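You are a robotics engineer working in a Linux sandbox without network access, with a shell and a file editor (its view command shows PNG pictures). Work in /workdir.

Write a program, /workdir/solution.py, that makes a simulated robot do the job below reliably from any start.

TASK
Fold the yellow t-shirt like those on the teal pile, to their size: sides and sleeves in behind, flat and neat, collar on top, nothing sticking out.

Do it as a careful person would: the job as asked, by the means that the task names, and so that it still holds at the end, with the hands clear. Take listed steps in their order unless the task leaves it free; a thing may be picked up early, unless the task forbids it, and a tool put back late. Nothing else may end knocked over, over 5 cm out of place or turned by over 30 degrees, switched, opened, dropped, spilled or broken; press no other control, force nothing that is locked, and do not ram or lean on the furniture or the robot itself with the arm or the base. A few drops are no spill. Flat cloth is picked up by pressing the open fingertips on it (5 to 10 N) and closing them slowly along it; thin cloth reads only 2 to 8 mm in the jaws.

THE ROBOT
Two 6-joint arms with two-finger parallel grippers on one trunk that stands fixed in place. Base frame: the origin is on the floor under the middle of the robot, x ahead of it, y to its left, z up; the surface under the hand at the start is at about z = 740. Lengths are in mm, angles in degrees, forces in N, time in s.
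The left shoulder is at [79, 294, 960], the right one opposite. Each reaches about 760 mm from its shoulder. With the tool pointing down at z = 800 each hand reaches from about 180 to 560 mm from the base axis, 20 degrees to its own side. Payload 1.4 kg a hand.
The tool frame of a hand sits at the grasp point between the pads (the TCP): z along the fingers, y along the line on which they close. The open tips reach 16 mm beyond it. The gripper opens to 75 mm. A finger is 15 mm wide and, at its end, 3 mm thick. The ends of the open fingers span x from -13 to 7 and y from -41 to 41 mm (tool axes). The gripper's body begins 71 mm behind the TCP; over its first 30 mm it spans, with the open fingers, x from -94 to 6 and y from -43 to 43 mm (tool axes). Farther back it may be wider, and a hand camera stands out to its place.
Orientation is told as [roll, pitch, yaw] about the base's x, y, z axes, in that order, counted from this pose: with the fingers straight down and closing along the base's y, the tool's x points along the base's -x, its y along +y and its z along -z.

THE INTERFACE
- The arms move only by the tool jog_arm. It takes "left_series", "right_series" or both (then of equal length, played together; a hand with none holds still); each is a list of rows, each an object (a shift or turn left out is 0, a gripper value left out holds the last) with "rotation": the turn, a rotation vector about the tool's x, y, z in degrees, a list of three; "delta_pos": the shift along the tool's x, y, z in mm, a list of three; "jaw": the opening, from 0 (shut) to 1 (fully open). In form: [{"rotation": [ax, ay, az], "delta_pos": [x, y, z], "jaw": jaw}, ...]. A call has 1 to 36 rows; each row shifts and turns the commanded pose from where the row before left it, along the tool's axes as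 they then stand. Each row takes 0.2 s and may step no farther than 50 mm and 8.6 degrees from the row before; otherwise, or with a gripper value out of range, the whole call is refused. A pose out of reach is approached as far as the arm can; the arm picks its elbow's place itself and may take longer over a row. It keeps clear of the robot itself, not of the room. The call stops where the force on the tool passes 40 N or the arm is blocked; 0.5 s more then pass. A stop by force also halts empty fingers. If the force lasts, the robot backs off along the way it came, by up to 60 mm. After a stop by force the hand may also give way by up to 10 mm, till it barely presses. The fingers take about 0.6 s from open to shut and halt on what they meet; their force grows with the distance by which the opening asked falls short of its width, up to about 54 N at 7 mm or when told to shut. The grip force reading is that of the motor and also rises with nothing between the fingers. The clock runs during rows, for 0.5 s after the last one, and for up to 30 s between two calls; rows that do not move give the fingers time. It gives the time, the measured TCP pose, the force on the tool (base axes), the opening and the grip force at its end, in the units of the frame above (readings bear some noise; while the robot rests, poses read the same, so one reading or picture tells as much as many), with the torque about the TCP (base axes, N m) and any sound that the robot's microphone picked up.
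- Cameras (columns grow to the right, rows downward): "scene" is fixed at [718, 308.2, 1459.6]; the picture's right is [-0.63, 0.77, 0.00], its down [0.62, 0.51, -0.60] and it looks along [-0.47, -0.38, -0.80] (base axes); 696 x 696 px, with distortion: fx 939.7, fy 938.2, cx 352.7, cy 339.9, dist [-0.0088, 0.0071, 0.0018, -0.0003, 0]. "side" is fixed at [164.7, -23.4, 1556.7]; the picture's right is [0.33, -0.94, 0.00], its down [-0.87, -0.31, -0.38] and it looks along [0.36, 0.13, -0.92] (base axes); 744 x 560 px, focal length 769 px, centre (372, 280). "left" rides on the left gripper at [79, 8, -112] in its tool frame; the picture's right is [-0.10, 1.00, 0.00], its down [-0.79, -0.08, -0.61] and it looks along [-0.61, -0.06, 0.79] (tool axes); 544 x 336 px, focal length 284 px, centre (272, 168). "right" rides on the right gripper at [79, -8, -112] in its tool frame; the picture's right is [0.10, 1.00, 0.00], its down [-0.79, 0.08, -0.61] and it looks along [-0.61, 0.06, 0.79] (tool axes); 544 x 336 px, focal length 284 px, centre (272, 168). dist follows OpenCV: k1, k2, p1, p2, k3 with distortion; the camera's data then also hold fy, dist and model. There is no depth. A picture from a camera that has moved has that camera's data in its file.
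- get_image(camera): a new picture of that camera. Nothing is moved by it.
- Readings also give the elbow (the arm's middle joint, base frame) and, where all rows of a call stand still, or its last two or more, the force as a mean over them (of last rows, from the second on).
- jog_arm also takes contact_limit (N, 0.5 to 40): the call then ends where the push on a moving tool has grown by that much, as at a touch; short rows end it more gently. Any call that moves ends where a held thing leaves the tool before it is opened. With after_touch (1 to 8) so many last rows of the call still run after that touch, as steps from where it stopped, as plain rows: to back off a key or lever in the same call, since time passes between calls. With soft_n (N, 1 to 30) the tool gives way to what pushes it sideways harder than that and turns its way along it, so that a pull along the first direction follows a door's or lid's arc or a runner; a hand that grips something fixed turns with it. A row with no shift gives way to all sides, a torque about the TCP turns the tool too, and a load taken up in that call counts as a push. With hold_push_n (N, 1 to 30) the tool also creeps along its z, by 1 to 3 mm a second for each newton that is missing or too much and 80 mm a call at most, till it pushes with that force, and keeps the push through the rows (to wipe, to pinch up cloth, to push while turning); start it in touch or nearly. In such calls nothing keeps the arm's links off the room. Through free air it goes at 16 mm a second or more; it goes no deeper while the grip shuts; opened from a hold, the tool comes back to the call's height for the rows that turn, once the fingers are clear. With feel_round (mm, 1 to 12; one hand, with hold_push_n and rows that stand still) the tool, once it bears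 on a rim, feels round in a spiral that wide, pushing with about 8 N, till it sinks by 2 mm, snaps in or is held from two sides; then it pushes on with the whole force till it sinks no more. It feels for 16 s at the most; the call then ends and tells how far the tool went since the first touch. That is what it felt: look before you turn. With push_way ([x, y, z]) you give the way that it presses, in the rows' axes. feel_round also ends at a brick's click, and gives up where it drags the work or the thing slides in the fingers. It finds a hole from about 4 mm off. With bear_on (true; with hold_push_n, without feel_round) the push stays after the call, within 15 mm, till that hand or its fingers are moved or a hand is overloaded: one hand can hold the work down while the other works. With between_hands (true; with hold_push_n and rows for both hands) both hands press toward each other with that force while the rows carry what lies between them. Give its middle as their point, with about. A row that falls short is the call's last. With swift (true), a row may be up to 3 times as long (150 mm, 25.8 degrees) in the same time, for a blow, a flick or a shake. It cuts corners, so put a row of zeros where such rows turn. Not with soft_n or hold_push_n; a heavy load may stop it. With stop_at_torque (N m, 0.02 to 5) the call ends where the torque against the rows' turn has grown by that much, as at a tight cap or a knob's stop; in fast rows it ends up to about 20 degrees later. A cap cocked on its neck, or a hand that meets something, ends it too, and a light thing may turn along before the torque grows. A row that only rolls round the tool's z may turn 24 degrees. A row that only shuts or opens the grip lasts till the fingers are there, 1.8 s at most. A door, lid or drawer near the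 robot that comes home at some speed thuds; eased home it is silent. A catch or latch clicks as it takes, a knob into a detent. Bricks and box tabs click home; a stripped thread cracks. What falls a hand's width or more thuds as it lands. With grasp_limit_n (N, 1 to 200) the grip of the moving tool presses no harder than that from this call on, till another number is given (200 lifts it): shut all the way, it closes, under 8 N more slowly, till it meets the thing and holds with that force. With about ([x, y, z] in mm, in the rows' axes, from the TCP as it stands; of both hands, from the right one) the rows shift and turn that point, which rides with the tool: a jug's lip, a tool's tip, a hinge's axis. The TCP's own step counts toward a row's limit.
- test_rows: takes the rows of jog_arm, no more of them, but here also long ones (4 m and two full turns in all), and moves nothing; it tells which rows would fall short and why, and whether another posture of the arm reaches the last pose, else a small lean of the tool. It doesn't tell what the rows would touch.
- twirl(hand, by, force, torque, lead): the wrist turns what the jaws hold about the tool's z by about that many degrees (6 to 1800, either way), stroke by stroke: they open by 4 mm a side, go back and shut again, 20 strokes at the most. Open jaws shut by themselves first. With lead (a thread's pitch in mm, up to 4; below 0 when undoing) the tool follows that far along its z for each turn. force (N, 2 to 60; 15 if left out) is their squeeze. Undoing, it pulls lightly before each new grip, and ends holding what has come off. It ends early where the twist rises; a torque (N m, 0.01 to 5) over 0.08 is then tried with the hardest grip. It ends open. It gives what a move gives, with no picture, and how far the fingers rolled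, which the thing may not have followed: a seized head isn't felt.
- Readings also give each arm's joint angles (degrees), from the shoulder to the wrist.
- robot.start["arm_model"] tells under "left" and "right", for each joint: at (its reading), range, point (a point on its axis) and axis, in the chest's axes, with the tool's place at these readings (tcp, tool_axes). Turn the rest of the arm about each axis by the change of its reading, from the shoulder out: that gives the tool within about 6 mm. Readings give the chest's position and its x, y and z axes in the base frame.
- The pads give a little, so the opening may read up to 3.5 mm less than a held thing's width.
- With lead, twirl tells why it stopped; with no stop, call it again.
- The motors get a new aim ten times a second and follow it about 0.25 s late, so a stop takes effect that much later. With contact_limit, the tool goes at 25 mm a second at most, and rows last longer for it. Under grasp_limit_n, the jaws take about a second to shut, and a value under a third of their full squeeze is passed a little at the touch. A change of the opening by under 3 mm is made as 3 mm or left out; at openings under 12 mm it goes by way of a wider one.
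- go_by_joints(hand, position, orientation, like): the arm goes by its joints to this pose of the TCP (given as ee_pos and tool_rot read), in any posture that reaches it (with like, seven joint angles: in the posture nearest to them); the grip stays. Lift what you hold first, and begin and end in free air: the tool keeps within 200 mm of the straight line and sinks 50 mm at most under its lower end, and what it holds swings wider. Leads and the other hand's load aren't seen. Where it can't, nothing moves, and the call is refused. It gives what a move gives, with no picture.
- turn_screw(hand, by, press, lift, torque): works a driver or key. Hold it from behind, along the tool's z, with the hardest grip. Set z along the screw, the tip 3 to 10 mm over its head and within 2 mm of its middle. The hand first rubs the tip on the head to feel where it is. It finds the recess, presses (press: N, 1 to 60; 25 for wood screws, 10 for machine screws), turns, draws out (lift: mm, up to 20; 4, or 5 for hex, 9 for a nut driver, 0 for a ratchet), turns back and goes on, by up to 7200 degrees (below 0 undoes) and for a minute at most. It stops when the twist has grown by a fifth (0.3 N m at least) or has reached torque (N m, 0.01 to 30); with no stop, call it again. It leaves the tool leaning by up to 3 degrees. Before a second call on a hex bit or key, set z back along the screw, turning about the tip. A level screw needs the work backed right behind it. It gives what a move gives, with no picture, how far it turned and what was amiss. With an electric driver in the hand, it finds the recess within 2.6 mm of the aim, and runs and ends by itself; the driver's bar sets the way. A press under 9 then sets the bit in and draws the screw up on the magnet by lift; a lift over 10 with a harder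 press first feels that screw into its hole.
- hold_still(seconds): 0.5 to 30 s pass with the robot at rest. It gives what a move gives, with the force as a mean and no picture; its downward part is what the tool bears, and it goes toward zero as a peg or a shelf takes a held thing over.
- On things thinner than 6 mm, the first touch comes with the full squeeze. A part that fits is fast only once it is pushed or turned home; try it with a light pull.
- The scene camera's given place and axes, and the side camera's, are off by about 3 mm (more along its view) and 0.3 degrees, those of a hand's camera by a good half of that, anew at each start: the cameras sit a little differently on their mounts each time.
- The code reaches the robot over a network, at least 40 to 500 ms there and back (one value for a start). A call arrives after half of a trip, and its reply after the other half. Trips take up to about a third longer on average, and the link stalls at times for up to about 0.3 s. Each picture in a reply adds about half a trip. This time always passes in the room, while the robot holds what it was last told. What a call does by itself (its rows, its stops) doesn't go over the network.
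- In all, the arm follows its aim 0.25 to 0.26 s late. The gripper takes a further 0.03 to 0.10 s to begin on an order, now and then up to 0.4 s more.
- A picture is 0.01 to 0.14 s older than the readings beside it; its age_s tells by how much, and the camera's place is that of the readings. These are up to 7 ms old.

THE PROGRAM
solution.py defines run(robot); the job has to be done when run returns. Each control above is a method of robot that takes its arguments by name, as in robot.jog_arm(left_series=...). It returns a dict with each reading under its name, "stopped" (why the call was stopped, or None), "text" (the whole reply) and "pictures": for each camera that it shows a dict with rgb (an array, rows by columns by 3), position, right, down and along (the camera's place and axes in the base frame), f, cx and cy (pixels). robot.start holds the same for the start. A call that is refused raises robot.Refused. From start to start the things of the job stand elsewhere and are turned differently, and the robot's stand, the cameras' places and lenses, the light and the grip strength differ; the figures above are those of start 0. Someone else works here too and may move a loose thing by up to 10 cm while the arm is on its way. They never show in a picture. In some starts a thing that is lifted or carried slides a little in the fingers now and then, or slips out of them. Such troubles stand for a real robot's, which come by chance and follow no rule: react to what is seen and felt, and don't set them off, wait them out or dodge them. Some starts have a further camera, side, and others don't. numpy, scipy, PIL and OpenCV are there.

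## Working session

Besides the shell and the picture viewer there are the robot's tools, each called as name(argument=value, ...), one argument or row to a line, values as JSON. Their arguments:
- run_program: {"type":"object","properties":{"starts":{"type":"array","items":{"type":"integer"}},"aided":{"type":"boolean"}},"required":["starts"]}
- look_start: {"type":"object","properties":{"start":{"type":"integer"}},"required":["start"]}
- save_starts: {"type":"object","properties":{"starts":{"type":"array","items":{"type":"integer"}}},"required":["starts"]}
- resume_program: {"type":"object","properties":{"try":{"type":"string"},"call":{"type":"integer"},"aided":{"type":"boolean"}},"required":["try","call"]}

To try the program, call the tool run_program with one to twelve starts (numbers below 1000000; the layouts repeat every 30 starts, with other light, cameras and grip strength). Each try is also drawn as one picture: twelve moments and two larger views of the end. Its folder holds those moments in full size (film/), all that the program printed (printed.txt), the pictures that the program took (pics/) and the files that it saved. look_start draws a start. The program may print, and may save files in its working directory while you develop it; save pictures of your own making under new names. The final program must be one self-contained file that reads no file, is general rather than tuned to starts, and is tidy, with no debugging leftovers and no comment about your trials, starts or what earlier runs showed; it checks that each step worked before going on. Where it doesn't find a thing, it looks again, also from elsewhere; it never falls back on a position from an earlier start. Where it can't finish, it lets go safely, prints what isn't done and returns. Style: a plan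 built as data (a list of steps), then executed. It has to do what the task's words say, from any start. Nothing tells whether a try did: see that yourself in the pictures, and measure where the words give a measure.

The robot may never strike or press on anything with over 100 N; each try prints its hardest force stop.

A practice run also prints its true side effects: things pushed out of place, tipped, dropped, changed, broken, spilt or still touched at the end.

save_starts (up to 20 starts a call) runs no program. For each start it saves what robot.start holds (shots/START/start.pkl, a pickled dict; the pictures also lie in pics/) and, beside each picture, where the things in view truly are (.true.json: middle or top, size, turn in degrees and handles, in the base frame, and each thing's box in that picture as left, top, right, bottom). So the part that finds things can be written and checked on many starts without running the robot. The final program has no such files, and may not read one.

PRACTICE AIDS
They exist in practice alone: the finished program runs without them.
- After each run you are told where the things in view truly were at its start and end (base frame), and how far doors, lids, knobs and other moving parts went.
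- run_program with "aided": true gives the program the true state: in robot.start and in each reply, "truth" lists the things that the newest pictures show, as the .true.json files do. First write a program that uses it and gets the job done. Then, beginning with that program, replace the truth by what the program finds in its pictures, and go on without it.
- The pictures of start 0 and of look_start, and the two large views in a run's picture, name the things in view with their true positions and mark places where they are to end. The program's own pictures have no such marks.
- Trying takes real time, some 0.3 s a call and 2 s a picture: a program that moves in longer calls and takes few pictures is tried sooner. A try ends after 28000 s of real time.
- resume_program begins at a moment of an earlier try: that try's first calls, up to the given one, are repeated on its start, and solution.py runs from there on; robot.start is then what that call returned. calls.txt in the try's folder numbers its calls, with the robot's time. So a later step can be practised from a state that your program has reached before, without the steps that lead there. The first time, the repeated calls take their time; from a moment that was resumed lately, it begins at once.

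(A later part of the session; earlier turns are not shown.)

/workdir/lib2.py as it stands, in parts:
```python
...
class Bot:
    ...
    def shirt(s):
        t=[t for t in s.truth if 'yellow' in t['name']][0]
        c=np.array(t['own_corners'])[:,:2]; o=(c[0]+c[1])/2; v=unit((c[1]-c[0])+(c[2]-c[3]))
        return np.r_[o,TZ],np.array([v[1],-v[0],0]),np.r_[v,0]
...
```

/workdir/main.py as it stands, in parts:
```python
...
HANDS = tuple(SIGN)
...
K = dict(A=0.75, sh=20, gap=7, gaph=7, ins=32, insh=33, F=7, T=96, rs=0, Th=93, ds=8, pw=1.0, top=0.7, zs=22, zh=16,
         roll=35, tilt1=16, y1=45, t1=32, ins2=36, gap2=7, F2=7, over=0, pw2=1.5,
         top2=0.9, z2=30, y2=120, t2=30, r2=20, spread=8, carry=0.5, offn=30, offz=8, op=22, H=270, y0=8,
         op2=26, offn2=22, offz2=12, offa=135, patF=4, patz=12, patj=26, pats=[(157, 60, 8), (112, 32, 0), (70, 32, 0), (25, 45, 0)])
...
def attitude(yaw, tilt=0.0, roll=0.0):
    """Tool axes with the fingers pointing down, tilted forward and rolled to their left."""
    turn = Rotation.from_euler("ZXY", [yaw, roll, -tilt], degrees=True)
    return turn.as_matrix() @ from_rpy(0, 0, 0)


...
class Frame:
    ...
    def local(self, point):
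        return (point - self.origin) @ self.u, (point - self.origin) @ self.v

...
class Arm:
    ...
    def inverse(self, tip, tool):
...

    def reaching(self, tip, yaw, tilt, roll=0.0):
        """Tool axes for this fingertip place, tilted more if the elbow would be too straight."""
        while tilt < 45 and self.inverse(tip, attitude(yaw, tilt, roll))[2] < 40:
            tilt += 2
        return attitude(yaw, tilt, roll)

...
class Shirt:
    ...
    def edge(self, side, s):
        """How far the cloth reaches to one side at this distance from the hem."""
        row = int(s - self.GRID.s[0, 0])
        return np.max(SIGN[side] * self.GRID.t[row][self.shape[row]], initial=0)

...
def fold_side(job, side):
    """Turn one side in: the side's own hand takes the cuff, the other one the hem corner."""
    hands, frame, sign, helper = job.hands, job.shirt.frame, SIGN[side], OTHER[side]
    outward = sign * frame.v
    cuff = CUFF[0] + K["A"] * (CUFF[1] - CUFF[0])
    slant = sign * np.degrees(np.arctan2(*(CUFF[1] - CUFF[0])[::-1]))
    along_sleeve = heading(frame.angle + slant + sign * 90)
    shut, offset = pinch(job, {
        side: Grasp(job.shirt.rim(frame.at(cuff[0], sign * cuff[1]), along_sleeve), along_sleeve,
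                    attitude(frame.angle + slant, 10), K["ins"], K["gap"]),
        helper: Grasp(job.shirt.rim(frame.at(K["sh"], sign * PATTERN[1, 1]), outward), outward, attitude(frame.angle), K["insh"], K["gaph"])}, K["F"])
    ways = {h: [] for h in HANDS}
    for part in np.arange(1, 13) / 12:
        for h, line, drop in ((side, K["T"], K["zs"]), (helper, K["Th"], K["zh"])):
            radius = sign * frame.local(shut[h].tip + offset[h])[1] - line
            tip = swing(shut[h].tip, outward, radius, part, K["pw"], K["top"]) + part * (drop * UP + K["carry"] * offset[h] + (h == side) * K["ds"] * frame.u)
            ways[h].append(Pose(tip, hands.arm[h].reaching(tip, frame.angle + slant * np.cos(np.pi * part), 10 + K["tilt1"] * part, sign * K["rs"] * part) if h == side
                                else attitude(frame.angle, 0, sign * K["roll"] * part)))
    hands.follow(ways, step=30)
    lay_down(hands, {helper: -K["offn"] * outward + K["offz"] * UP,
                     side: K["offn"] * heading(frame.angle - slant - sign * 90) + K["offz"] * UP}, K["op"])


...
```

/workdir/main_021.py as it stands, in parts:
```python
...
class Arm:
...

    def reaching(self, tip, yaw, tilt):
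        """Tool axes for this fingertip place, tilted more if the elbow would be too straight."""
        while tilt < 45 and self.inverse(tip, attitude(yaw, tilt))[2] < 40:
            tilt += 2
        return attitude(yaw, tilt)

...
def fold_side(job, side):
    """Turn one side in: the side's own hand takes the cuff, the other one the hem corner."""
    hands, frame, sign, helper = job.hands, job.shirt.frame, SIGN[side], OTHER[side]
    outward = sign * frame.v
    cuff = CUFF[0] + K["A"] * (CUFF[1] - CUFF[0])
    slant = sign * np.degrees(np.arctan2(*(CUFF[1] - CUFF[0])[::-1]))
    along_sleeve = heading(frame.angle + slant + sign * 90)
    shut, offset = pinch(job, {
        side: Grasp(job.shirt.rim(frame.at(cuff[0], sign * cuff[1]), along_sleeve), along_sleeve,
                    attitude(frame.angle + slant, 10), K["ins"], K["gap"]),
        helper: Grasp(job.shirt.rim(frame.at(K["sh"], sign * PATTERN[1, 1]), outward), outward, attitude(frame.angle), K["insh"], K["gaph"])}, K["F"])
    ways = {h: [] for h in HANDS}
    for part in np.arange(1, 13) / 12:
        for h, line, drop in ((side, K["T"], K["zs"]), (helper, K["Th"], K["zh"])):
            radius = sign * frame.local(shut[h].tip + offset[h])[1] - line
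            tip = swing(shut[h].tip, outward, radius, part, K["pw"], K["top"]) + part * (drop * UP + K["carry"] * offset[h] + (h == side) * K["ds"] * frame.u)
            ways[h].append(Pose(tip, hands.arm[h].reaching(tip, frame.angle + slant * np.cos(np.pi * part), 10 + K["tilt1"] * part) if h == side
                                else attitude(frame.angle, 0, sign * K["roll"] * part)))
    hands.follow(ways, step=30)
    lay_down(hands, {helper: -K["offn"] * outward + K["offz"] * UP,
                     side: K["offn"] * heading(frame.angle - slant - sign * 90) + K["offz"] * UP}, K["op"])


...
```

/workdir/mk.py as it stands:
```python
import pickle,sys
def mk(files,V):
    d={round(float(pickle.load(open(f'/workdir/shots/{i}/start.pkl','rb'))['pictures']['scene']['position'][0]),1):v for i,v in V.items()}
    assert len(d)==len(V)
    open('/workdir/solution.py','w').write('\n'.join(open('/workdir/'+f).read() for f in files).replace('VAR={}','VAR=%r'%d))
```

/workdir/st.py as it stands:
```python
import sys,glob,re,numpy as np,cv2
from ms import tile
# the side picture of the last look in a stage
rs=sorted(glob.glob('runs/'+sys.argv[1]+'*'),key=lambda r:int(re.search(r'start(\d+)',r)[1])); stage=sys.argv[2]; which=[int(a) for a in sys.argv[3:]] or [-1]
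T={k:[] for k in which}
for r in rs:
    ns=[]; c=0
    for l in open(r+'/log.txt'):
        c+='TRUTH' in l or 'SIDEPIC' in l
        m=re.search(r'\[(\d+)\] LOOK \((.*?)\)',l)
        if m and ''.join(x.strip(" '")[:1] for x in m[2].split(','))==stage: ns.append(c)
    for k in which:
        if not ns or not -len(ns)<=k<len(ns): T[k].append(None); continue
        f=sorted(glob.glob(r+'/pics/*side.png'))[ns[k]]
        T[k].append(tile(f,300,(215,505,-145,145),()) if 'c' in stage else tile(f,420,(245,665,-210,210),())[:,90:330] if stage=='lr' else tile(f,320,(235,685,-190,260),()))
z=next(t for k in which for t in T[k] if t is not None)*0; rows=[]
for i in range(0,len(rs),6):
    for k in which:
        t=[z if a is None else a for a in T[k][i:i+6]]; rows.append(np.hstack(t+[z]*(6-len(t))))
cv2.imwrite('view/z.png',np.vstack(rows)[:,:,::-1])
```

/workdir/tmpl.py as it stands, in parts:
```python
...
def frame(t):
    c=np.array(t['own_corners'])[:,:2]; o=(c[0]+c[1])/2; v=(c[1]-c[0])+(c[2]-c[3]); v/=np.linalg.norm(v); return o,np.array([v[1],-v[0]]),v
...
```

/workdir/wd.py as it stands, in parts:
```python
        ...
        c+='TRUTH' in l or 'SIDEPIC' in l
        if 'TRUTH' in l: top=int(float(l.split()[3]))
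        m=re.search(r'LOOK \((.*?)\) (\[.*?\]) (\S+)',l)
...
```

run_program(
  starts=[17,39,13,4,15,18,28,27,25,23,5,14],
  aided=true,
)

```text
start 17: the program ran to its end; ended at 149 s after 90 calls; force stops 0; side effects: none; picture: runs/024_start17/film.png
truly, at the start (base frame, mm): yellow t-shirt middle [505.0, 2.0, 742.0], its own corners (two of the hem, then the upper outer ends) [[335.0, -188.0, 742.0], [273.0, 107.0, 742.0], [556.0, 248.0, 743.0], [651.0, -202.0, 743.0]], the middle of its top edge [681.0, 39.0, 742.0], 100% lying open; folded teal t-shirt middle [395.0, -397.0, 770.0], turned -92.0 degrees; folded teal t-shirt middle [401.0, -393.0, 750.0], turned -95.0 degrees
truly, at the end (base frame, mm): yellow t-shirt middle [350.0, 5.0, 753.0], its own corners (two of the hem, then the upper outer ends) [[263.0, -26.0, 756.0], [270.0, 52.0, 754.0], [348.0, 13.0, 745.0], [324.0, -9.0, 748.0]], the middle of its top edge [272.0, 3.0, 747.0], 28% lying open; folded teal t-shirt middle [395.0, -397.0, 770.0], turned -92.0 degrees; glazed lid middle [414.0, 495.0, 758.0], turned 0.0 degrees; folded teal t-shirt middle [401.0, -393.0, 750.0], turned -95.0 degrees; short divider middle [414.0, 675.0, 770.0], turned 0.0 degrees; divider rack middle [414.0, 675.0, 753.0], turned -90.0 degrees; short divider middle [414.0, 707.0, 770.0], turned 0.0 degrees

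start 39: the program ran to its end; ended at 140 s after 79 calls; force stops 0; side effects: none; picture: runs/024_start39/film.png
truly, at the start (base frame, mm): yellow t-shirt middle [395.0, 121.0, 742.0], its own corners (two of the hem, then the upper outer ends) [[187.0, -26.0, 742.0], [193.0, 275.0, 742.0], [500.0, 349.0, 743.0], [492.0, -111.0, 743.0]], the middle of its top edge [575.0, 118.0, 742.0], 100% lying open; folded teal t-shirt middle [312.0, -290.0, 770.0], turned -84.0 degrees; folded teal t-shirt middle [318.0, -282.0, 750.0], turned -87.0 degrees; glazed lid middle [364.0, 645.0, 758.0], turned 0.0 degrees
truly, at the end (base frame, mm): yellow t-shirt middle [368.0, 6.0, 751.0], its own corners (two of the hem, then the upper outer ends) [[277.0, -36.0, 756.0], [280.0, 53.0, 752.0], [367.0, 5.0, 745.0], [346.0, 31.0, 756.0]], the middle of its top edge [274.0, 11.0, 749.0], 29% lying open; folded teal t-shirt middle [312.0, -290.0, 770.0], turned -84.0 degrees; folded teal t-shirt middle [318.0, -282.0, 750.0], turned -87.0 degrees; glazed lid middle [364.0, 645.0, 758.0], turned 0.0 degrees; short divider middle [364.0, 825.0, 770.0], turned 0.0 degrees; divider rack middle [364.0, 825.0, 753.0], turned -90.0 degrees; short divider middle [364.0, 857.0, 770.0], turned 0.0 degrees

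start 13: the program ran to its end; ended at 150 s after 76 calls; force stops 0; side effects: none; picture: runs/024_start13/film.png
truly, at the start (base frame, mm): yellow t-shirt middle [494.0, 53.0, 742.0], its own corners (two of the hem, then the upper outer ends) [[296.0, -106.0, 742.0], [282.0, 194.0, 742.0], [584.0, 288.0, 743.0], [605.0, -172.0, 743.0]], the middle of its top edge [674.0, 62.0, 742.0], 100% lying open; folded teal t-shirt middle [360.0, -417.0, 770.0], turned -93.0 degrees; folded teal t-shirt middle [365.0, -412.0, 750.0], turned -95.0 degrees
truly, at the end (base frame, mm): yellow t-shirt middle [351.0, 18.0, 751.0], its own corners (two of the hem, then the upper outer ends) [[243.0, -27.0, 758.0], [236.0, 59.0, 753.0], [358.0, 13.0, 745.0], [338.0, 53.0, 754.0]], the middle of its top edge [274.0, 11.0, 746.0], 31% lying open; folded teal t-shirt middle [360.0, -417.0, 770.0], turned -93.0 degrees; folded teal t-shirt middle [365.0, -412.0, 750.0], turned -95.0 degrees; glazed lid middle [414.0, 545.0, 758.0], turned 0.0 degrees; short divider middle [414.0, 725.0, 770.0], turned 0.0 degrees; divider rack middle [414.0, 725.0, 753.0], turned -90.0 degrees; short divider middle [414.0, 757.0, 770.0], turned 0.0 degrees

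start 4: the program ran to its end; ended at 138 s after 88 calls; force stops 0; side effects: none; picture: runs/024_start4/film.png
truly, at the start (base frame, mm): yellow t-shirt middle [465.0, 48.0, 742.0], its own corners (two of the hem, then the upper outer ends) [[239.0, -68.0, 742.0], [286.0, 229.0, 742.0], [601.0, 260.0, 743.0], [528.0, -195.0, 743.0]], the middle of its top edge [643.0, 20.0, 742.0], 100% lying open; folded teal t-shirt middle [443.0, -389.0, 770.0], turned -97.0 degrees; folded teal t-shirt middle [448.0, -384.0, 750.0], turned -99.0 degrees; glazed lid middle [414.0, 545.0, 758.0], turned 0.0 degrees
truly, at the end (base frame, mm): yellow t-shirt middle [354.0, 16.0, 751.0], its own corners (two of the hem, then the upper outer ends) [[255.0, -31.0, 754.0], [266.0, 51.0, 752.0], [351.0, -6.0, 745.0], [338.0, 66.0, 756.0]], the middle of its top edge [262.0, 14.0, 747.0], 27% lying open; glazed lid middle [414.0, 545.0, 758.0], turned 0.0 degrees; folded teal t-shirt middle [443.0, -389.0, 770.0], turned -97.0 degrees; folded teal t-shirt middle [448.0, -384.0, 750.0], turned -99.0 degrees; short divider middle [414.0, 725.0, 770.0], turned 0.0 degrees; divider rack middle [414.0, 725.0, 753.0], turned -90.0 degrees; short divider middle [414.0, 757.0, 770.0], turned 0.0 degrees

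start 15: the program ran to its end; ended at 127 s after 75 calls; force stops 0; side effects: none; picture: runs/024_start15/film.png
truly, at the start (base frame, mm): yellow t-shirt middle [457.0, 123.0, 742.0], its own corners (two of the hem, then the upper outer ends) [[230.0, 7.0, 742.0], [278.0, 305.0, 742.0], [593.0, 335.0, 743.0], [520.0, -120.0, 743.0]], the middle of its top edge [634.0, 95.0, 742.0], 100% lying open; folded teal t-shirt middle [413.0, -344.0, 770.0], turned -94.0 degrees; folded teal t-shirt middle [419.0, -339.0, 750.0], turned -97.0 degrees; glazed lid middle [414.0, 595.0, 758.0], turned 0.0 degrees
truly, at the end (base frame, mm): yellow t-shirt middle [353.0, 4.0, 752.0], its own corners (two of the hem, then the upper outer ends) [[266.0, -32.0, 750.0], [266.0, 56.0, 751.0], [321.0, 78.0, 753.0], [338.0, -76.0, 748.0]], the middle of its top edge [258.0, 1.0, 748.0], 32% lying open; folded teal t-shirt middle [413.0, -344.0, 770.0], turned -94.0 degrees; folded teal t-shirt middle [419.0, -339.0, 750.0], turned -97.0 degrees

start 18: the program ran to its end; ended at 121 s after 83 calls; force stops 0; side effects: none; picture: runs/024_start18/film.png
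truly, at the start (base frame, mm): yellow t-shirt middle [466.0, -55.0, 742.0], its own corners (two of the hem, then the upper outer ends) [[280.0, -229.0, 742.0], [244.0, 70.0, 742.0], [539.0, 185.0, 743.0], [593.0, -272.0, 743.0]], the middle of its top edge [645.0, -34.0, 742.0], 100% lying open; folded teal t-shirt middle [428.0, -516.0, 770.0], turned -89.0 degrees; folded teal t-shirt middle [434.0, -511.0, 750.0], turned -92.0 degrees
truly, at the end (base frame, mm): yellow t-shirt middle [352.0, 19.0, 751.0], its own corners (two of the hem, then the upper outer ends) [[266.0, -33.0, 753.0], [256.0, 63.0, 753.0], [359.0, 37.0, 745.0], [336.0, 36.0, 757.0]], the middle of its top edge [258.0, 22.0, 748.0], 31% lying open; folded teal t-shirt middle [428.0, -516.0, 770.0], turned -89.0 degrees; glazed lid middle [414.0, 445.0, 758.0], turned 0.0 degrees; folded teal t-shirt middle [434.0, -511.0, 750.0], turned -92.0 degrees

start 28: the program ran to its end; ended at 150 s after 113 calls; force stops 0; side effects: none; picture: runs/024_start28/film.png
truly, at the start (base frame, mm): yellow t-shirt middle [470.0, 96.0, 742.0], its own corners (two of the hem, then the upper outer ends) [[289.0, -83.0, 742.0], [245.0, 215.0, 742.0], [537.0, 338.0, 743.0], [603.0, -118.0, 743.0]], the middle of its top edge [648.0, 122.0, 742.0], 100% lying open; folded teal t-shirt middle [428.0, -348.0, 770.0], turned -78.0 degrees; folded teal t-shirt middle [432.0, -338.0, 750.0], turned -80.0 degrees
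truly, at the end (base frame, mm): yellow t-shirt middle [342.0, -8.0, 751.0], its own corners (two of the hem, then the upper outer ends) [[238.0, -31.0, 751.0], [238.0, 57.0, 753.0], [358.0, 5.0, 753.0], [363.0, -51.0, 751.0]], the middle of its top edge [261.0, -3.0, 746.0], 32% lying open; folded teal t-shirt middle [428.0, -348.0, 770.0], turned -78.0 degrees; glazed lid middle [414.0, 595.0, 758.0], turned 0.0 degrees; folded teal t-shirt middle [432.0, -338.0, 750.0], turned -80.0 degrees; divider rack middle [414.0, 775.0, 753.0], turned -90.0 degrees

start 27: the program ran to its end; ended at 171 s after 117 calls; force stops 0; side effects: none; picture: runs/024_start27/film.png
truly, at the start (base frame, mm): yellow t-shirt middle [451.0, 85.0, 742.0], its own corners (two of the hem, then the upper outer ends) [[233.0, -47.0, 742.0], [260.0, 253.0, 742.0], [572.0, 305.0, 743.0], [531.0, -154.0, 743.0]], the middle of its top edge [630.0, 69.0, 742.0], 100% lying open; folded teal t-shirt middle [459.0, -367.0, 770.0], turned -89.0 degrees; folded teal t-shirt middle [465.0, -362.0, 750.0], turned -92.0 degrees; glazed lid middle [414.0, 595.0, 758.0], turned 0.0 degrees
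truly, at the end (base frame, mm): yellow t-shirt middle [356.0, -4.0, 750.0], its own corners (two of the hem, then the upper outer ends) [[270.0, -45.0, 749.0], [262.0, 107.0, 742.0], [379.0, -14.0, 749.0], [322.0, -13.0, 746.0]], the middle of its top edge [261.0, 1.0, 748.0], 35% lying open; folded teal t-shirt middle [459.0, -367.0, 770.0], turned -89.0 degrees; folded teal t-shirt middle [465.0, -362.0, 750.0], turned -92.0 degrees

start 25: the program ran to its end; ended at 131 s after 79 calls; force stops 0; side effects: none; picture: runs/024_start25/film.png
truly, at the start (base frame, mm): yellow t-shirt middle [410.0, -4.0, 742.0], its own corners (two of the hem, then the upper outer ends) [[182.0, -117.0, 742.0], [234.0, 180.0, 742.0], [549.0, 205.0, 743.0], [469.0, -248.0, 743.0]], the middle of its top edge [587.0, -35.0, 742.0], 100% lying open; folded teal t-shirt middle [364.0, -428.0, 770.0], turned -73.0 degrees; folded teal t-shirt middle [368.0, -418.0, 750.0], turned -75.0 degrees
truly, at the end (base frame, mm): yellow t-shirt middle [360.0, -2.0, 753.0], its own corners (two of the hem, then the upper outer ends) [[277.0, -38.0, 755.0], [272.0, 27.0, 753.0], [340.0, 11.0, 745.0], [318.0, -44.0, 749.0]], the middle of its top edge [266.0, 3.0, 747.0], 27% lying open; folded teal t-shirt middle [364.0, -428.0, 770.0], turned -73.0 degrees; folded teal t-shirt middle [368.0, -418.0, 750.0], turned -75.0 degrees; glazed lid middle [364.0, 495.0, 758.0], turned 0.0 degrees

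start 23: the program ran to its end; ended at 133 s after 77 calls; force stops 0; side effects: none; picture: runs/024_start23/film.png
truly, at the start (base frame, mm): yellow t-shirt middle [454.0, -43.0, 742.0], its own corners (two of the hem, then the upper outer ends) [[248.0, -192.0, 742.0], [250.0, 109.0, 742.0], [556.0, 186.0, 743.0], [553.0, -274.0, 743.0]], the middle of its top edge [634.0, -44.0, 742.0], 100% lying open; folded teal t-shirt middle [365.0, -473.0, 770.0], turned -104.0 degrees; folded teal t-shirt middle [369.0, -470.0, 750.0], turned -106.0 degrees; glazed lid middle [414.0, 445.0, 758.0], turned 0.0 degrees
truly, at the end (base frame, mm): yellow t-shirt middle [359.0, 6.0, 751.0], its own corners (two of the hem, then the upper outer ends) [[270.0, -23.0, 756.0], [274.0, 52.0, 750.0], [329.0, -2.0, 745.0], [327.0, 11.0, 757.0]], the middle of its top edge [267.0, -2.0, 751.0], 30% lying open; folded teal t-shirt middle [365.0, -473.0, 770.0], turned -104.0 degrees; folded teal t-shirt middle [369.0, -470.0, 750.0], turned -106.0 degrees; glazed lid middle [414.0, 445.0, 758.0], turned 0.0 degrees

start 5: the program ran to its end; ended at 112 s after 76 calls; force stops 0; side effects: none; picture: runs/024_start5/film.png
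truly, at the start (base frame, mm): yellow t-shirt middle [453.0, -45.0, 742.0], its own corners (two of the hem, then the upper outer ends) [[255.0, -205.0, 742.0], [241.0, 96.0, 742.0], [543.0, 190.0, 743.0], [565.0, -270.0, 743.0]], the middle of its top edge [633.0, -36.0, 742.0], 100% lying open; folded teal t-shirt middle [414.0, -486.0, 770.0], turned -65.0 degrees; folded teal t-shirt middle [416.0, -476.0, 750.0], turned -68.0 degrees
truly, at the end (base frame, mm): yellow t-shirt middle [350.0, -7.0, 752.0], its own corners (two of the hem, then the upper outer ends) [[258.0, -36.0, 752.0], [250.0, 30.0, 753.0], [377.0, 17.0, 746.0], [347.0, -7.0, 752.0]], the middle of its top edge [263.0, 5.0, 746.0], 30% lying open; folded teal t-shirt middle [414.0, -486.0, 770.0], turned -65.0 degrees; folded teal t-shirt middle [416.0, -476.0, 750.0], turned -68.0 degrees; glazed lid middle [414.0, 445.0, 758.0], turned 0.0 degrees

start 14: the program ran to its end; ended at 147 s after 82 calls; force stops 0; side effects: none; picture: runs/024_start14/film.png
truly, at the start (base frame, mm): yellow t-shirt middle [430.0, 53.0, 742.0], its own corners (two of the hem, then the upper outer ends) [[211.0, -78.0, 742.0], [240.0, 222.0, 742.0], [552.0, 272.0, 743.0], [508.0, -186.0, 743.0]], the middle of its top edge [609.0, 35.0, 742.0], 100% lying open; folded teal t-shirt middle [324.0, -381.0, 770.0], turned -103.0 degrees; folded teal t-shirt middle [328.0, -377.0, 750.0], turned -105.0 degrees
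truly, at the end (base frame, mm): yellow t-shirt middle [353.0, 3.0, 751.0], its own corners (two of the hem, then the upper outer ends) [[259.0, -30.0, 750.0], [264.0, 44.0, 751.0], [319.0, -10.0, 746.0], [327.0, 27.0, 750.0]], the middle of its top edge [265.0, -9.0, 751.0], 30% lying open; folded teal t-shirt middle [324.0, -381.0, 770.0], turned -103.0 degrees; folded teal t-shirt middle [328.0, -377.0, 750.0], turned -105.0 degrees
```

```bash
cd /workdir && python3 wd.py 024; python3 sm.py 024 2 | grep -o "^[0-9]* \|<[^>]*>" | tr '\n' ' ' | cut -c1-900; python3 st.py 024 lr; cp view/z.png view/z1.png; python3 st.py 024 lrc 0 -1; python3 -c "
import cv2,numpy as np
a=cv2.imread('view/z1.png'); b=cv2.imread('view/z.png')
a=np.hstack([a[:420],a[420:]]); a=cv2.resize(a,(1800,int(420*1800/a.shape[1])),interpolation=cv2.INTER_AREA)
cv2.imwrite('view/z.png',np.vstack([a,b]))"
```

```text
024 4   lr[175 166 160 146  95] t26 c[171 173 174 175] 175x193 t37 p[170 173 175 178] 179x194 t29 d41 {pw2:2.0,top2:0.3,spread:0,rs:25}
024 5   lr[169 171 173 179 184] t27 c[181 189 192 188] 196x185 t43 p[181 192 193 193] 196x188 t35 d14 {pw2:1.0,top2:0.6,rs:25,zs:17,offz:4}
024 13  lr[172 172 169 170 173] t24 c[176 184 188 176] 189x200 t40 p[178 185 190 181] 192x200 t28 d17 {pw2:1.0,top2:0.6,rs:25}
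024 14  lr[172 176 180 187 190] t25 c[186 188 194 184] 195x192 t47 p[189 192 197 199] 201x192 t32 d9 {pw2:2.0,top2:0.3,spread:0,rs:25,zs:17,offz:4}
024 15  lr[178 179 180 181 182] t34 c[197 199 199 196] 205x195 t51 p[194 201 205 205] 208x196 t31 d20 {spread:0,rs:40}
024 17  lr[167 164 159 159 159] t25 c[171 180 184 169] 184x193 t52 p[171 183 188 181] 189x195 t33 d25 {spread:0,rs:25}
024 18  lr[176 180 175 171 168] t35 c[189 194 198 192] 198x187 t41 p[188 195 199 203] 203x191 t33 d27 {pw2:2.0,top2:0.45,rs:40}
024 23  lr[169 170 172 177 182] t25 c[182 187 196 192] 198x190 t43 p[179 189 198 201] 203x192 t36 d21 {pw2:2.0,top2:0.45,rs:25,zs:17,offz:4}
024 25  lr[164 164 161 165 169] t39 c[168 174 177 177] 179x190 t39 p[167 174 178 183] 183x192 t34 d13 {spread:0,rs:25,zs:17,offz:4}
024 27  lr[145 301 301 301 240] t39 c[207 215 219 223] 229x189 t40 p[206 221 227 234] 236x191 t32 d-52 {pw2:2.0,top2:0.3,spread:0,rs:40}
024 28  lr[151 276 263 252 230] t46 c[183 189 192 178] 193x200 t42 p[184 192 199 186] 201x199 t33 d-56 {pw2:1.0,top2:0.6,rs:40}
024 39  lr[174 172 169 171 173] t23 c[184 186 190 185] 190x190 t41 p[182 186 189 189] 191x195 t29 d19 {pw2:2.0,top2:0.45,rs:25}
4  <!! right hand out of reach, approached as far as the arm can: row 16 (row 16: the arm woul> <!! right hand out of reach, approached as far as the arm can: row 2 (row 2: the arm would > <!! left hand out of reach, approached as far as the arm can: row 1 (row 1: the arm would m> <!! left hand out of reach, approached as far as the arm can: row 2 (row 2: the arm would m> <!! right hand out of reach, approached as far as the arm can: row 1 (row 1: the arm would > <!! right hand out of reach, approached as far as the arm can: row 1 (row 1: the arm would > <!! right hand out of reach, approached as far as the arm can: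 row 1 (row 1: the arm would > <!! right hand out of reach, approached as far as the arm can: row 1 (row 1: the arm would > <!! right hand out of reach, approached as far as the arm can: row 2 (row 2: the arm would >       5  <!! right hand out of reach, approached as far as t
```

View /workdir/view/z.png

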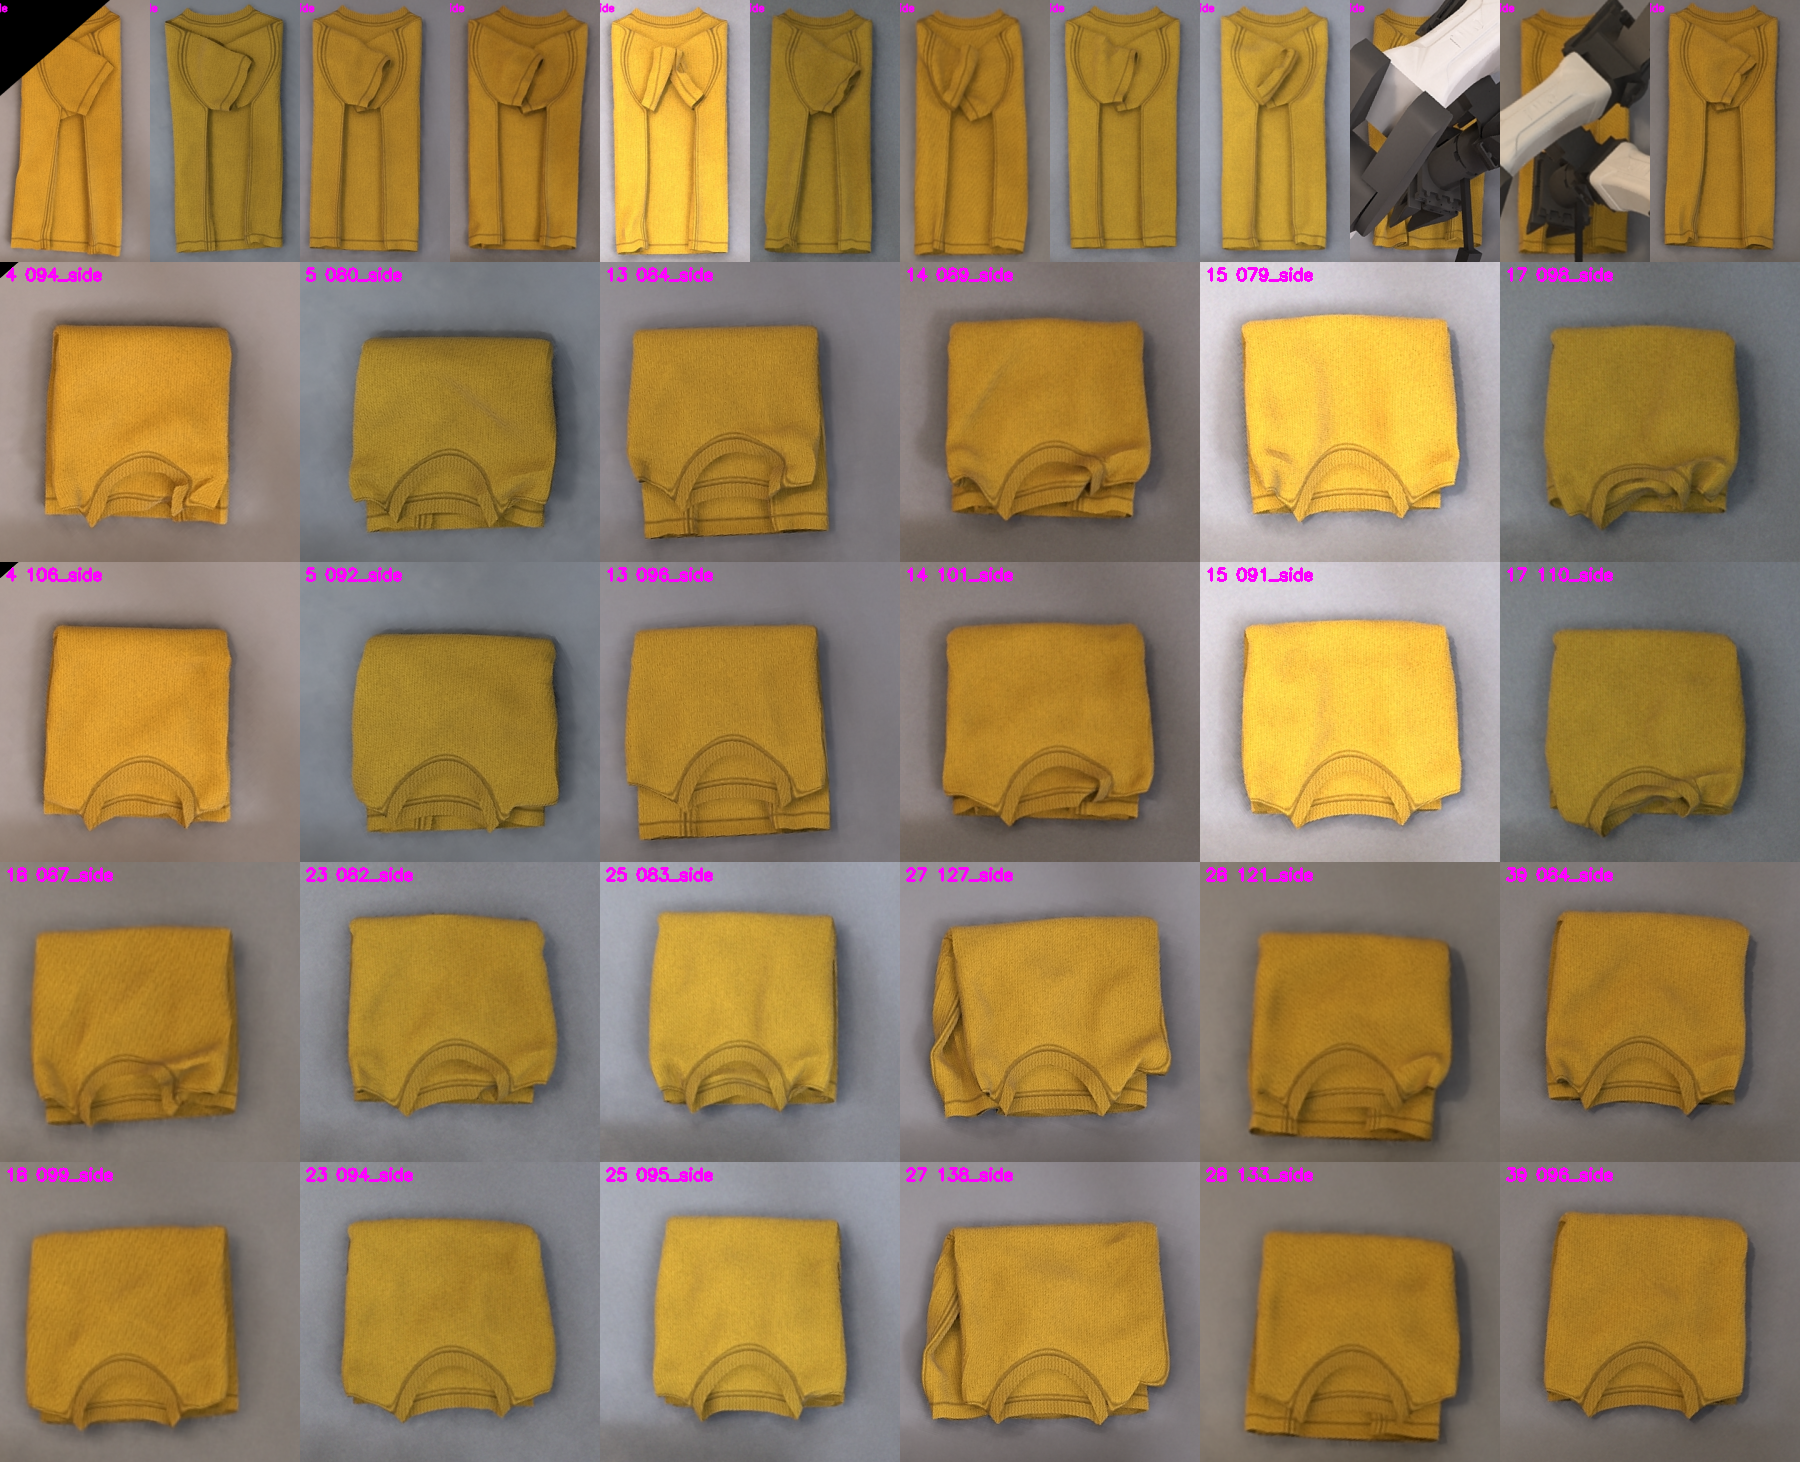

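```bash
cd /workdir && python3 - <<'E'
s=open('main.py').read()
s=s.replace('''    def reaching(self, tip, yaw, tilt, roll=0.0):''','''    def reaching(self, tip, yaw, tilt):''').replace('''self.inverse(tip, attitude(yaw, tilt, roll))[2] < 40:
            tilt += 2
        return attitude(yaw, tilt, roll)''','''self.inverse(tip, attitude(yaw, tilt))[2] < 40:
            tilt += 2
        return attitude(yaw, tilt)''')
s=s.replace('''10 + K["tilt1"] * part, sign * K["rs"] * part) if h == side''','''10 + K["tilt1"] * part) if h == side''').replace(" rs=0,","")
s=s.replace('''    ways = {h: [] for h in HANDS}
    for part in np.arange(1, 13) / 12:
        for h, line, drop in ((side, K["T"], K["zs"]), (helper, K["Th"], K["zh"])):
            radius = sign * frame.local(shut[h].tip + offset[h])[1] - line
''','''    ways = {h: [] for h in HANDS}
    for part in np.arange(1, 13) / 12:
        for h, s, line, drop in ((side, 320, K["T"], K["zs"]), (helper, 30, K["Th"], K["zh"])):
            if helper in job.shirt.folded:
                line += np.clip(K["E"] - job.shirt.edge(helper, s), -6, 6)
            radius = sign * frame.local(shut[h].tip + offset[h])[1] - line
''')
s=s.replace("T=96,","T=96, E=85,").replace("spread=8","spread=4").replace("over=0","over=6")
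open('main.py','w').write(s)
from mk import mk
a=dict(pw2=3.0,top2=0.3); b=dict(pw2=3.0,top2=0.2); c=dict(pw2=2.0,top2=0.3); d=dict(pw2=3.0,top2=0.3,y1=55)
mk(['main.py','dev.py'],{17:a,39:b,13:c,4:d,15:a,18:b,28:c,27:d,25:a,23:b,5:c,14:d})
s=open('wd.py').read()
s=s.replace("top=int(float(l.split()[3]))","top=int(float(l.split()[3])); tv=[float(x) for x in re.findall(r'-?\\d+\\.?\\d*',l.split('TRUTH')[1])]")
s=s.replace(""" d{P[1][0].max()-w0[2:].mean():.0f}\"""",""" d{P[1][0].max()-w0[2:].mean():.0f} cuffs{tv[11]-tv[2]:.0f},{tv[2]-tv[14]:.0f} hem{(tv[4]+tv[7])/2:.0f} neck{tv[16]:.0f}\"""")
open('wd.py','w').write(s)
E
python3 -c "import solution"; rm -f log.txt
```

```text
(no output)
```

run_program(
  starts=[17,39,13,4,15,18,28,27,25,23,5,14],
  aided=true,
)

```text
start 17: the program ran to its end; ended at 150 s after 80 calls; force stops 0; side effects: none; picture: runs/025_start17/film.png
truly, at the start (base frame, mm): yellow t-shirt middle [505.0, 2.0, 742.0], its own corners (two of the hem, then the upper outer ends) [[335.0, -188.0, 742.0], [273.0, 107.0, 742.0], [556.0, 248.0, 743.0], [651.0, -202.0, 743.0]], the middle of its top edge [681.0, 39.0, 742.0], 100% lying open; folded teal t-shirt middle [395.0, -397.0, 770.0], turned -92.0 degrees; folded teal t-shirt middle [401.0, -393.0, 750.0], turned -95.0 degrees
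truly, at the end (base frame, mm): yellow t-shirt middle [337.0, 6.0, 752.0], its own corners (two of the hem, then the upper outer ends) [[260.0, -37.0, 751.0], [257.0, 49.0, 752.0], [341.0, -13.0, 745.0], [289.0, 40.0, 755.0]], the middle of its top edge [257.0, -1.0, 748.0], 29% lying open; folded teal t-shirt middle [395.0, -397.0, 770.0], turned -92.0 degrees; glazed lid middle [414.0, 495.0, 758.0], turned 0.0 degrees; folded teal t-shirt middle [401.0, -393.0, 750.0], turned -95.0 degrees; short divider middle [414.0, 675.0, 770.0], turned 0.0 degrees; divider rack middle [414.0, 675.0, 753.0], turned -90.0 degrees; short divider middle [414.0, 707.0, 770.0], turned 0.0 degrees

start 39: the program ran to its end; ended at 149 s after 83 calls; force stops 0; side effects: none; picture: runs/025_start39/film.png
truly, at the start (base frame, mm): yellow t-shirt middle [395.0, 121.0, 742.0], its own corners (two of the hem, then the upper outer ends) [[187.0, -26.0, 742.0], [193.0, 275.0, 742.0], [500.0, 349.0, 743.0], [492.0, -111.0, 743.0]], the middle of its top edge [575.0, 118.0, 742.0], 100% lying open; folded teal t-shirt middle [312.0, -290.0, 770.0], turned -84.0 degrees; folded teal t-shirt middle [318.0, -282.0, 750.0], turned -87.0 degrees; glazed lid middle [364.0, 645.0, 758.0], turned 0.0 degrees
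truly, at the end (base frame, mm): yellow t-shirt middle [351.0, 1.0, 752.0], its own corners (two of the hem, then the upper outer ends) [[257.0, -37.0, 755.0], [255.0, 47.0, 750.0], [350.0, -29.0, 745.0], [320.0, 25.0, 750.0]], the middle of its top edge [260.0, 2.0, 746.0], 28% lying open; folded teal t-shirt middle [312.0, -290.0, 770.0], turned -84.0 degrees; glazed lid middle [364.0, 645.0, 758.0], turned 0.0 degrees; folded teal t-shirt middle [318.0, -282.0, 750.0], turned -87.0 degrees; short divider middle [364.0, 825.0, 770.0], turned 0.0 degrees; divider rack middle [364.0, 825.0, 753.0], turned -90.0 degrees; short divider middle [364.0, 857.0, 770.0], turned 0.0 degrees

start 13: the program ran to its end; ended at 156 s after 79 calls; force stops 0; side effects: none; picture: runs/025_start13/film.png
truly, at the start (base frame, mm): yellow t-shirt middle [494.0, 53.0, 742.0], its own corners (two of the hem, then the upper outer ends) [[296.0, -106.0, 742.0], [282.0, 194.0, 742.0], [584.0, 288.0, 743.0], [605.0, -172.0, 743.0]], the middle of its top edge [674.0, 62.0, 742.0], 100% lying open; folded teal t-shirt middle [360.0, -417.0, 770.0], turned -93.0 degrees; folded teal t-shirt middle [365.0, -412.0, 750.0], turned -95.0 degrees
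truly, at the end (base frame, mm): yellow t-shirt middle [351.0, 5.0, 751.0], its own corners (two of the hem, then the upper outer ends) [[259.0, -38.0, 756.0], [263.0, 51.0, 754.0], [331.0, -16.0, 745.0], [317.0, 34.0, 754.0]], the middle of its top edge [262.0, 0.0, 747.0], 29% lying open; folded teal t-shirt middle [360.0, -417.0, 770.0], turned -93.0 degrees; folded teal t-shirt middle [365.0, -412.0, 750.0], turned -95.0 degrees; glazed lid middle [414.0, 545.0, 758.0], turned 0.0 degrees; short divider middle [414.0, 725.0, 770.0], turned 0.0 degrees; divider rack middle [414.0, 725.0, 753.0], turned -90.0 degrees; short divider middle [414.0, 757.0, 770.0], turned 0.0 degrees

start 4: the program ran to its end; ended at 124 s after 78 calls; force stops 0; side effects: none; picture: runs/025_start4/film.png
truly, at the start (base frame, mm): yellow t-shirt middle [465.0, 48.0, 742.0], its own corners (two of the hem, then the upper outer ends) [[239.0, -68.0, 742.0], [286.0, 229.0, 742.0], [601.0, 260.0, 743.0], [528.0, -195.0, 743.0]], the middle of its top edge [643.0, 20.0, 742.0], 100% lying open; folded teal t-shirt middle [443.0, -389.0, 770.0], turned -97.0 degrees; folded teal t-shirt middle [448.0, -384.0, 750.0], turned -99.0 degrees; glazed lid middle [414.0, 545.0, 758.0], turned 0.0 degrees
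truly, at the end (base frame, mm): yellow t-shirt middle [346.0, 14.0, 751.0], its own corners (two of the hem, then the upper outer ends) [[254.0, -28.0, 750.0], [266.0, 31.0, 749.0], [320.0, -29.0, 750.0], [327.0, 66.0, 754.0]], the middle of its top edge [250.0, 11.0, 747.0], 27% lying open; glazed lid middle [414.0, 545.0, 758.0], turned 0.0 degrees; folded teal t-shirt middle [443.0, -389.0, 770.0], turned -97.0 degrees; folded teal t-shirt middle [448.0, -384.0, 750.0], turned -99.0 degrees; short divider middle [414.0, 725.0, 770.0], turned 0.0 degrees; divider rack middle [414.0, 725.0, 753.0], turned -90.0 degrees; short divider middle [414.0, 757.0, 770.0], turned 0.0 degrees

start 15: the program ran to its end; ended at 126 s after 71 calls; force stops 0; side effects: none; picture: runs/025_start15/film.png
truly, at the start (base frame, mm): yellow t-shirt middle [457.0, 123.0, 742.0], its own corners (two of the hem, then the upper outer ends) [[230.0, 7.0, 742.0], [278.0, 305.0, 742.0], [593.0, 335.0, 743.0], [520.0, -120.0, 743.0]], the middle of its top edge [634.0, 95.0, 742.0], 100% lying open; folded teal t-shirt middle [413.0, -344.0, 770.0], turned -94.0 degrees; folded teal t-shirt middle [419.0, -339.0, 750.0], turned -97.0 degrees; glazed lid middle [414.0, 595.0, 758.0], turned 0.0 degrees
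truly, at the end (base frame, mm): yellow t-shirt middle [357.0, 1.0, 751.0], its own corners (two of the hem, then the upper outer ends) [[270.0, -39.0, 751.0], [271.0, 36.0, 756.0], [340.0, -35.0, 749.0], [331.0, 46.0, 753.0]], the middle of its top edge [263.0, -7.0, 748.0], 28% lying open; folded teal t-shirt middle [413.0, -344.0, 770.0], turned -94.0 degrees; folded teal t-shirt middle [419.0, -339.0, 750.0], turned -97.0 degrees

start 18: the program ran to its end; ended at 124 s after 79 calls; force stops 0; side effects: none; picture: runs/025_start18/film.png
truly, at the start (base frame, mm): yellow t-shirt middle [466.0, -55.0, 742.0], its own corners (two of the hem, then the upper outer ends) [[280.0, -229.0, 742.0], [244.0, 70.0, 742.0], [539.0, 185.0, 743.0], [593.0, -272.0, 743.0]], the middle of its top edge [645.0, -34.0, 742.0], 100% lying open; folded teal t-shirt middle [428.0, -516.0, 770.0], turned -89.0 degrees; folded teal t-shirt middle [434.0, -511.0, 750.0], turned -92.0 degrees
truly, at the end (base frame, mm): yellow t-shirt middle [347.0, 10.0, 751.0], its own corners (two of the hem, then the upper outer ends) [[253.0, -32.0, 757.0], [252.0, 52.0, 752.0], [322.0, -13.0, 745.0], [324.0, 52.0, 753.0]], the middle of its top edge [258.0, 4.0, 747.0], 29% lying open; folded teal t-shirt middle [428.0, -516.0, 770.0], turned -89.0 degrees; glazed lid middle [414.0, 445.0, 758.0], turned 0.0 degrees; folded teal t-shirt middle [434.0, -511.0, 750.0], turned -92.0 degrees

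start 28: the program ran to its end; ended at 130 s after 79 calls; force stops 0; side effects: none; picture: runs/025_start28/film.png
truly, at the start (base frame, mm): yellow t-shirt middle [470.0, 96.0, 742.0], its own corners (two of the hem, then the upper outer ends) [[289.0, -83.0, 742.0], [245.0, 215.0, 742.0], [537.0, 338.0, 743.0], [603.0, -118.0, 743.0]], the middle of its top edge [648.0, 122.0, 742.0], 100% lying open; folded teal t-shirt middle [428.0, -348.0, 770.0], turned -78.0 degrees; folded teal t-shirt middle [432.0, -338.0, 750.0], turned -80.0 degrees
truly, at the end (base frame, mm): yellow t-shirt middle [347.0, -4.0, 751.0], its own corners (two of the hem, then the upper outer ends) [[256.0, -32.0, 756.0], [261.0, 29.0, 749.0], [332.0, -31.0, 748.0], [310.0, 27.0, 753.0]], the middle of its top edge [257.0, -10.0, 752.0], 28% lying open; folded teal t-shirt middle [428.0, -348.0, 770.0], turned -78.0 degrees; glazed lid middle [414.0, 595.0, 758.0], turned 0.0 degrees; folded teal t-shirt middle [432.0, -338.0, 750.0], turned -80.0 degrees; divider rack middle [414.0, 775.0, 753.0], turned -90.0 degrees

start 27: the program ran to its end; ended at 147 s after 87 calls; force stops 0; side effects: none; picture: runs/025_start27/film.png
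truly, at the start (base frame, mm): yellow t-shirt middle [451.0, 85.0, 742.0], its own corners (two of the hem, then the upper outer ends) [[233.0, -47.0, 742.0], [260.0, 253.0, 742.0], [572.0, 305.0, 743.0], [531.0, -154.0, 743.0]], the middle of its top edge [630.0, 69.0, 742.0], 100% lying open; folded teal t-shirt middle [459.0, -367.0, 770.0], turned -89.0 degrees; folded teal t-shirt middle [465.0, -362.0, 750.0], turned -92.0 degrees; glazed lid middle [414.0, 595.0, 758.0], turned 0.0 degrees
truly, at the end (base frame, mm): yellow t-shirt middle [345.0, -3.0, 752.0], its own corners (two of the hem, then the upper outer ends) [[269.0, -31.0, 749.0], [268.0, 38.0, 753.0], [334.0, -36.0, 749.0], [311.0, 23.0, 755.0]], the middle of its top edge [245.0, 10.0, 742.0], 29% lying open; folded teal t-shirt middle [459.0, -367.0, 770.0], turned -89.0 degrees; folded teal t-shirt middle [465.0, -362.0, 750.0], turned -92.0 degrees

start 25: the program ran to its end; ended at 133 s after 75 calls; force stops 0; side effects: none; picture: runs/025_start25/film.png
truly, at the start (base frame, mm): yellow t-shirt middle [410.0, -4.0, 742.0], its own corners (two of the hem, then the upper outer ends) [[182.0, -117.0, 742.0], [234.0, 180.0, 742.0], [549.0, 205.0, 743.0], [469.0, -248.0, 743.0]], the middle of its top edge [587.0, -35.0, 742.0], 100% lying open; folded teal t-shirt middle [364.0, -428.0, 770.0], turned -73.0 degrees; folded teal t-shirt middle [368.0, -418.0, 750.0], turned -75.0 degrees
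truly, at the end (base frame, mm): yellow t-shirt middle [355.0, -2.0, 751.0], its own corners (two of the hem, then the upper outer ends) [[267.0, -54.0, 750.0], [276.0, 40.0, 749.0], [321.0, -21.0, 745.0], [327.0, 14.0, 749.0]], the middle of its top edge [259.0, 9.0, 743.0], 30% lying open; folded teal t-shirt middle [364.0, -428.0, 770.0], turned -73.0 degrees; folded teal t-shirt middle [368.0, -418.0, 750.0], turned -75.0 degrees; glazed lid middle [364.0, 495.0, 758.0], turned 0.0 degrees

start 23: the program ran to its end; ended at 126 s after 75 calls; force stops 0; side effects: none; picture: runs/025_start23/film.png
truly, at the start (base frame, mm): yellow t-shirt middle [454.0, -43.0, 742.0], its own corners (two of the hem, then the upper outer ends) [[248.0, -192.0, 742.0], [250.0, 109.0, 742.0], [556.0, 186.0, 743.0], [553.0, -274.0, 743.0]], the middle of its top edge [634.0, -44.0, 742.0], 100% lying open; folded teal t-shirt middle [365.0, -473.0, 770.0], turned -104.0 degrees; folded teal t-shirt middle [369.0, -470.0, 750.0], turned -106.0 degrees; glazed lid middle [414.0, 445.0, 758.0], turned 0.0 degrees
truly, at the end (base frame, mm): yellow t-shirt middle [353.0, 7.0, 751.0], its own corners (two of the hem, then the upper outer ends) [[260.0, -28.0, 752.0], [261.0, 49.0, 755.0], [324.0, -16.0, 745.0], [321.0, 38.0, 751.0]], the middle of its top edge [263.0, -2.0, 752.0], 29% lying open; folded teal t-shirt middle [365.0, -473.0, 770.0], turned -104.0 degrees; folded teal t-shirt middle [369.0, -470.0, 750.0], turned -106.0 degrees; glazed lid middle [414.0, 445.0, 758.0], turned 0.0 degrees

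start 5: the program ran to its end; ended at 113 s after 71 calls; force stops 0; side effects: none; picture: runs/025_start5/film.png
truly, at the start (base frame, mm): yellow t-shirt middle [453.0, -45.0, 742.0], its own corners (two of the hem, then the upper outer ends) [[255.0, -205.0, 742.0], [241.0, 96.0, 742.0], [543.0, 190.0, 743.0], [565.0, -270.0, 743.0]], the middle of its top edge [633.0, -36.0, 742.0], 100% lying open; folded teal t-shirt middle [414.0, -486.0, 770.0], turned -65.0 degrees; folded teal t-shirt middle [416.0, -476.0, 750.0], turned -68.0 degrees
truly, at the end (base frame, mm): yellow t-shirt middle [350.0, -5.0, 752.0], its own corners (two of the hem, then the upper outer ends) [[265.0, -36.0, 752.0], [267.0, 41.0, 750.0], [325.0, -19.0, 745.0], [330.0, 10.0, 760.0]], the middle of its top edge [256.0, -5.0, 748.0], 30% lying open; folded teal t-shirt middle [414.0, -486.0, 770.0], turned -65.0 degrees; folded teal t-shirt middle [416.0, -476.0, 750.0], turned -68.0 degrees; glazed lid middle [414.0, 445.0, 758.0], turned 0.0 degrees

start 14: the program ran to its end; ended at 149 s after 79 calls; force stops 0; side effects: none; picture: runs/025_start14/film.png
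truly, at the start (base frame, mm): yellow t-shirt middle [430.0, 53.0, 742.0], its own corners (two of the hem, then the upper outer ends) [[211.0, -78.0, 742.0], [240.0, 222.0, 742.0], [552.0, 272.0, 743.0], [508.0, -186.0, 743.0]], the middle of its top edge [609.0, 35.0, 742.0], 100% lying open; folded teal t-shirt middle [324.0, -381.0, 770.0], turned -103.0 degrees; folded teal t-shirt middle [328.0, -377.0, 750.0], turned -105.0 degrees
truly, at the end (base frame, mm): yellow t-shirt middle [340.0, 13.0, 752.0], its own corners (two of the hem, then the upper outer ends) [[262.0, -23.0, 755.0], [258.0, 40.0, 754.0], [292.0, -4.0, 746.0], [299.0, 39.0, 757.0]], the middle of its top edge [247.0, -5.0, 745.0], 30% lying open; folded teal t-shirt middle [324.0, -381.0, 770.0], turned -103.0 degrees; folded teal t-shirt middle [328.0, -377.0, 750.0], turned -105.0 degrees
```

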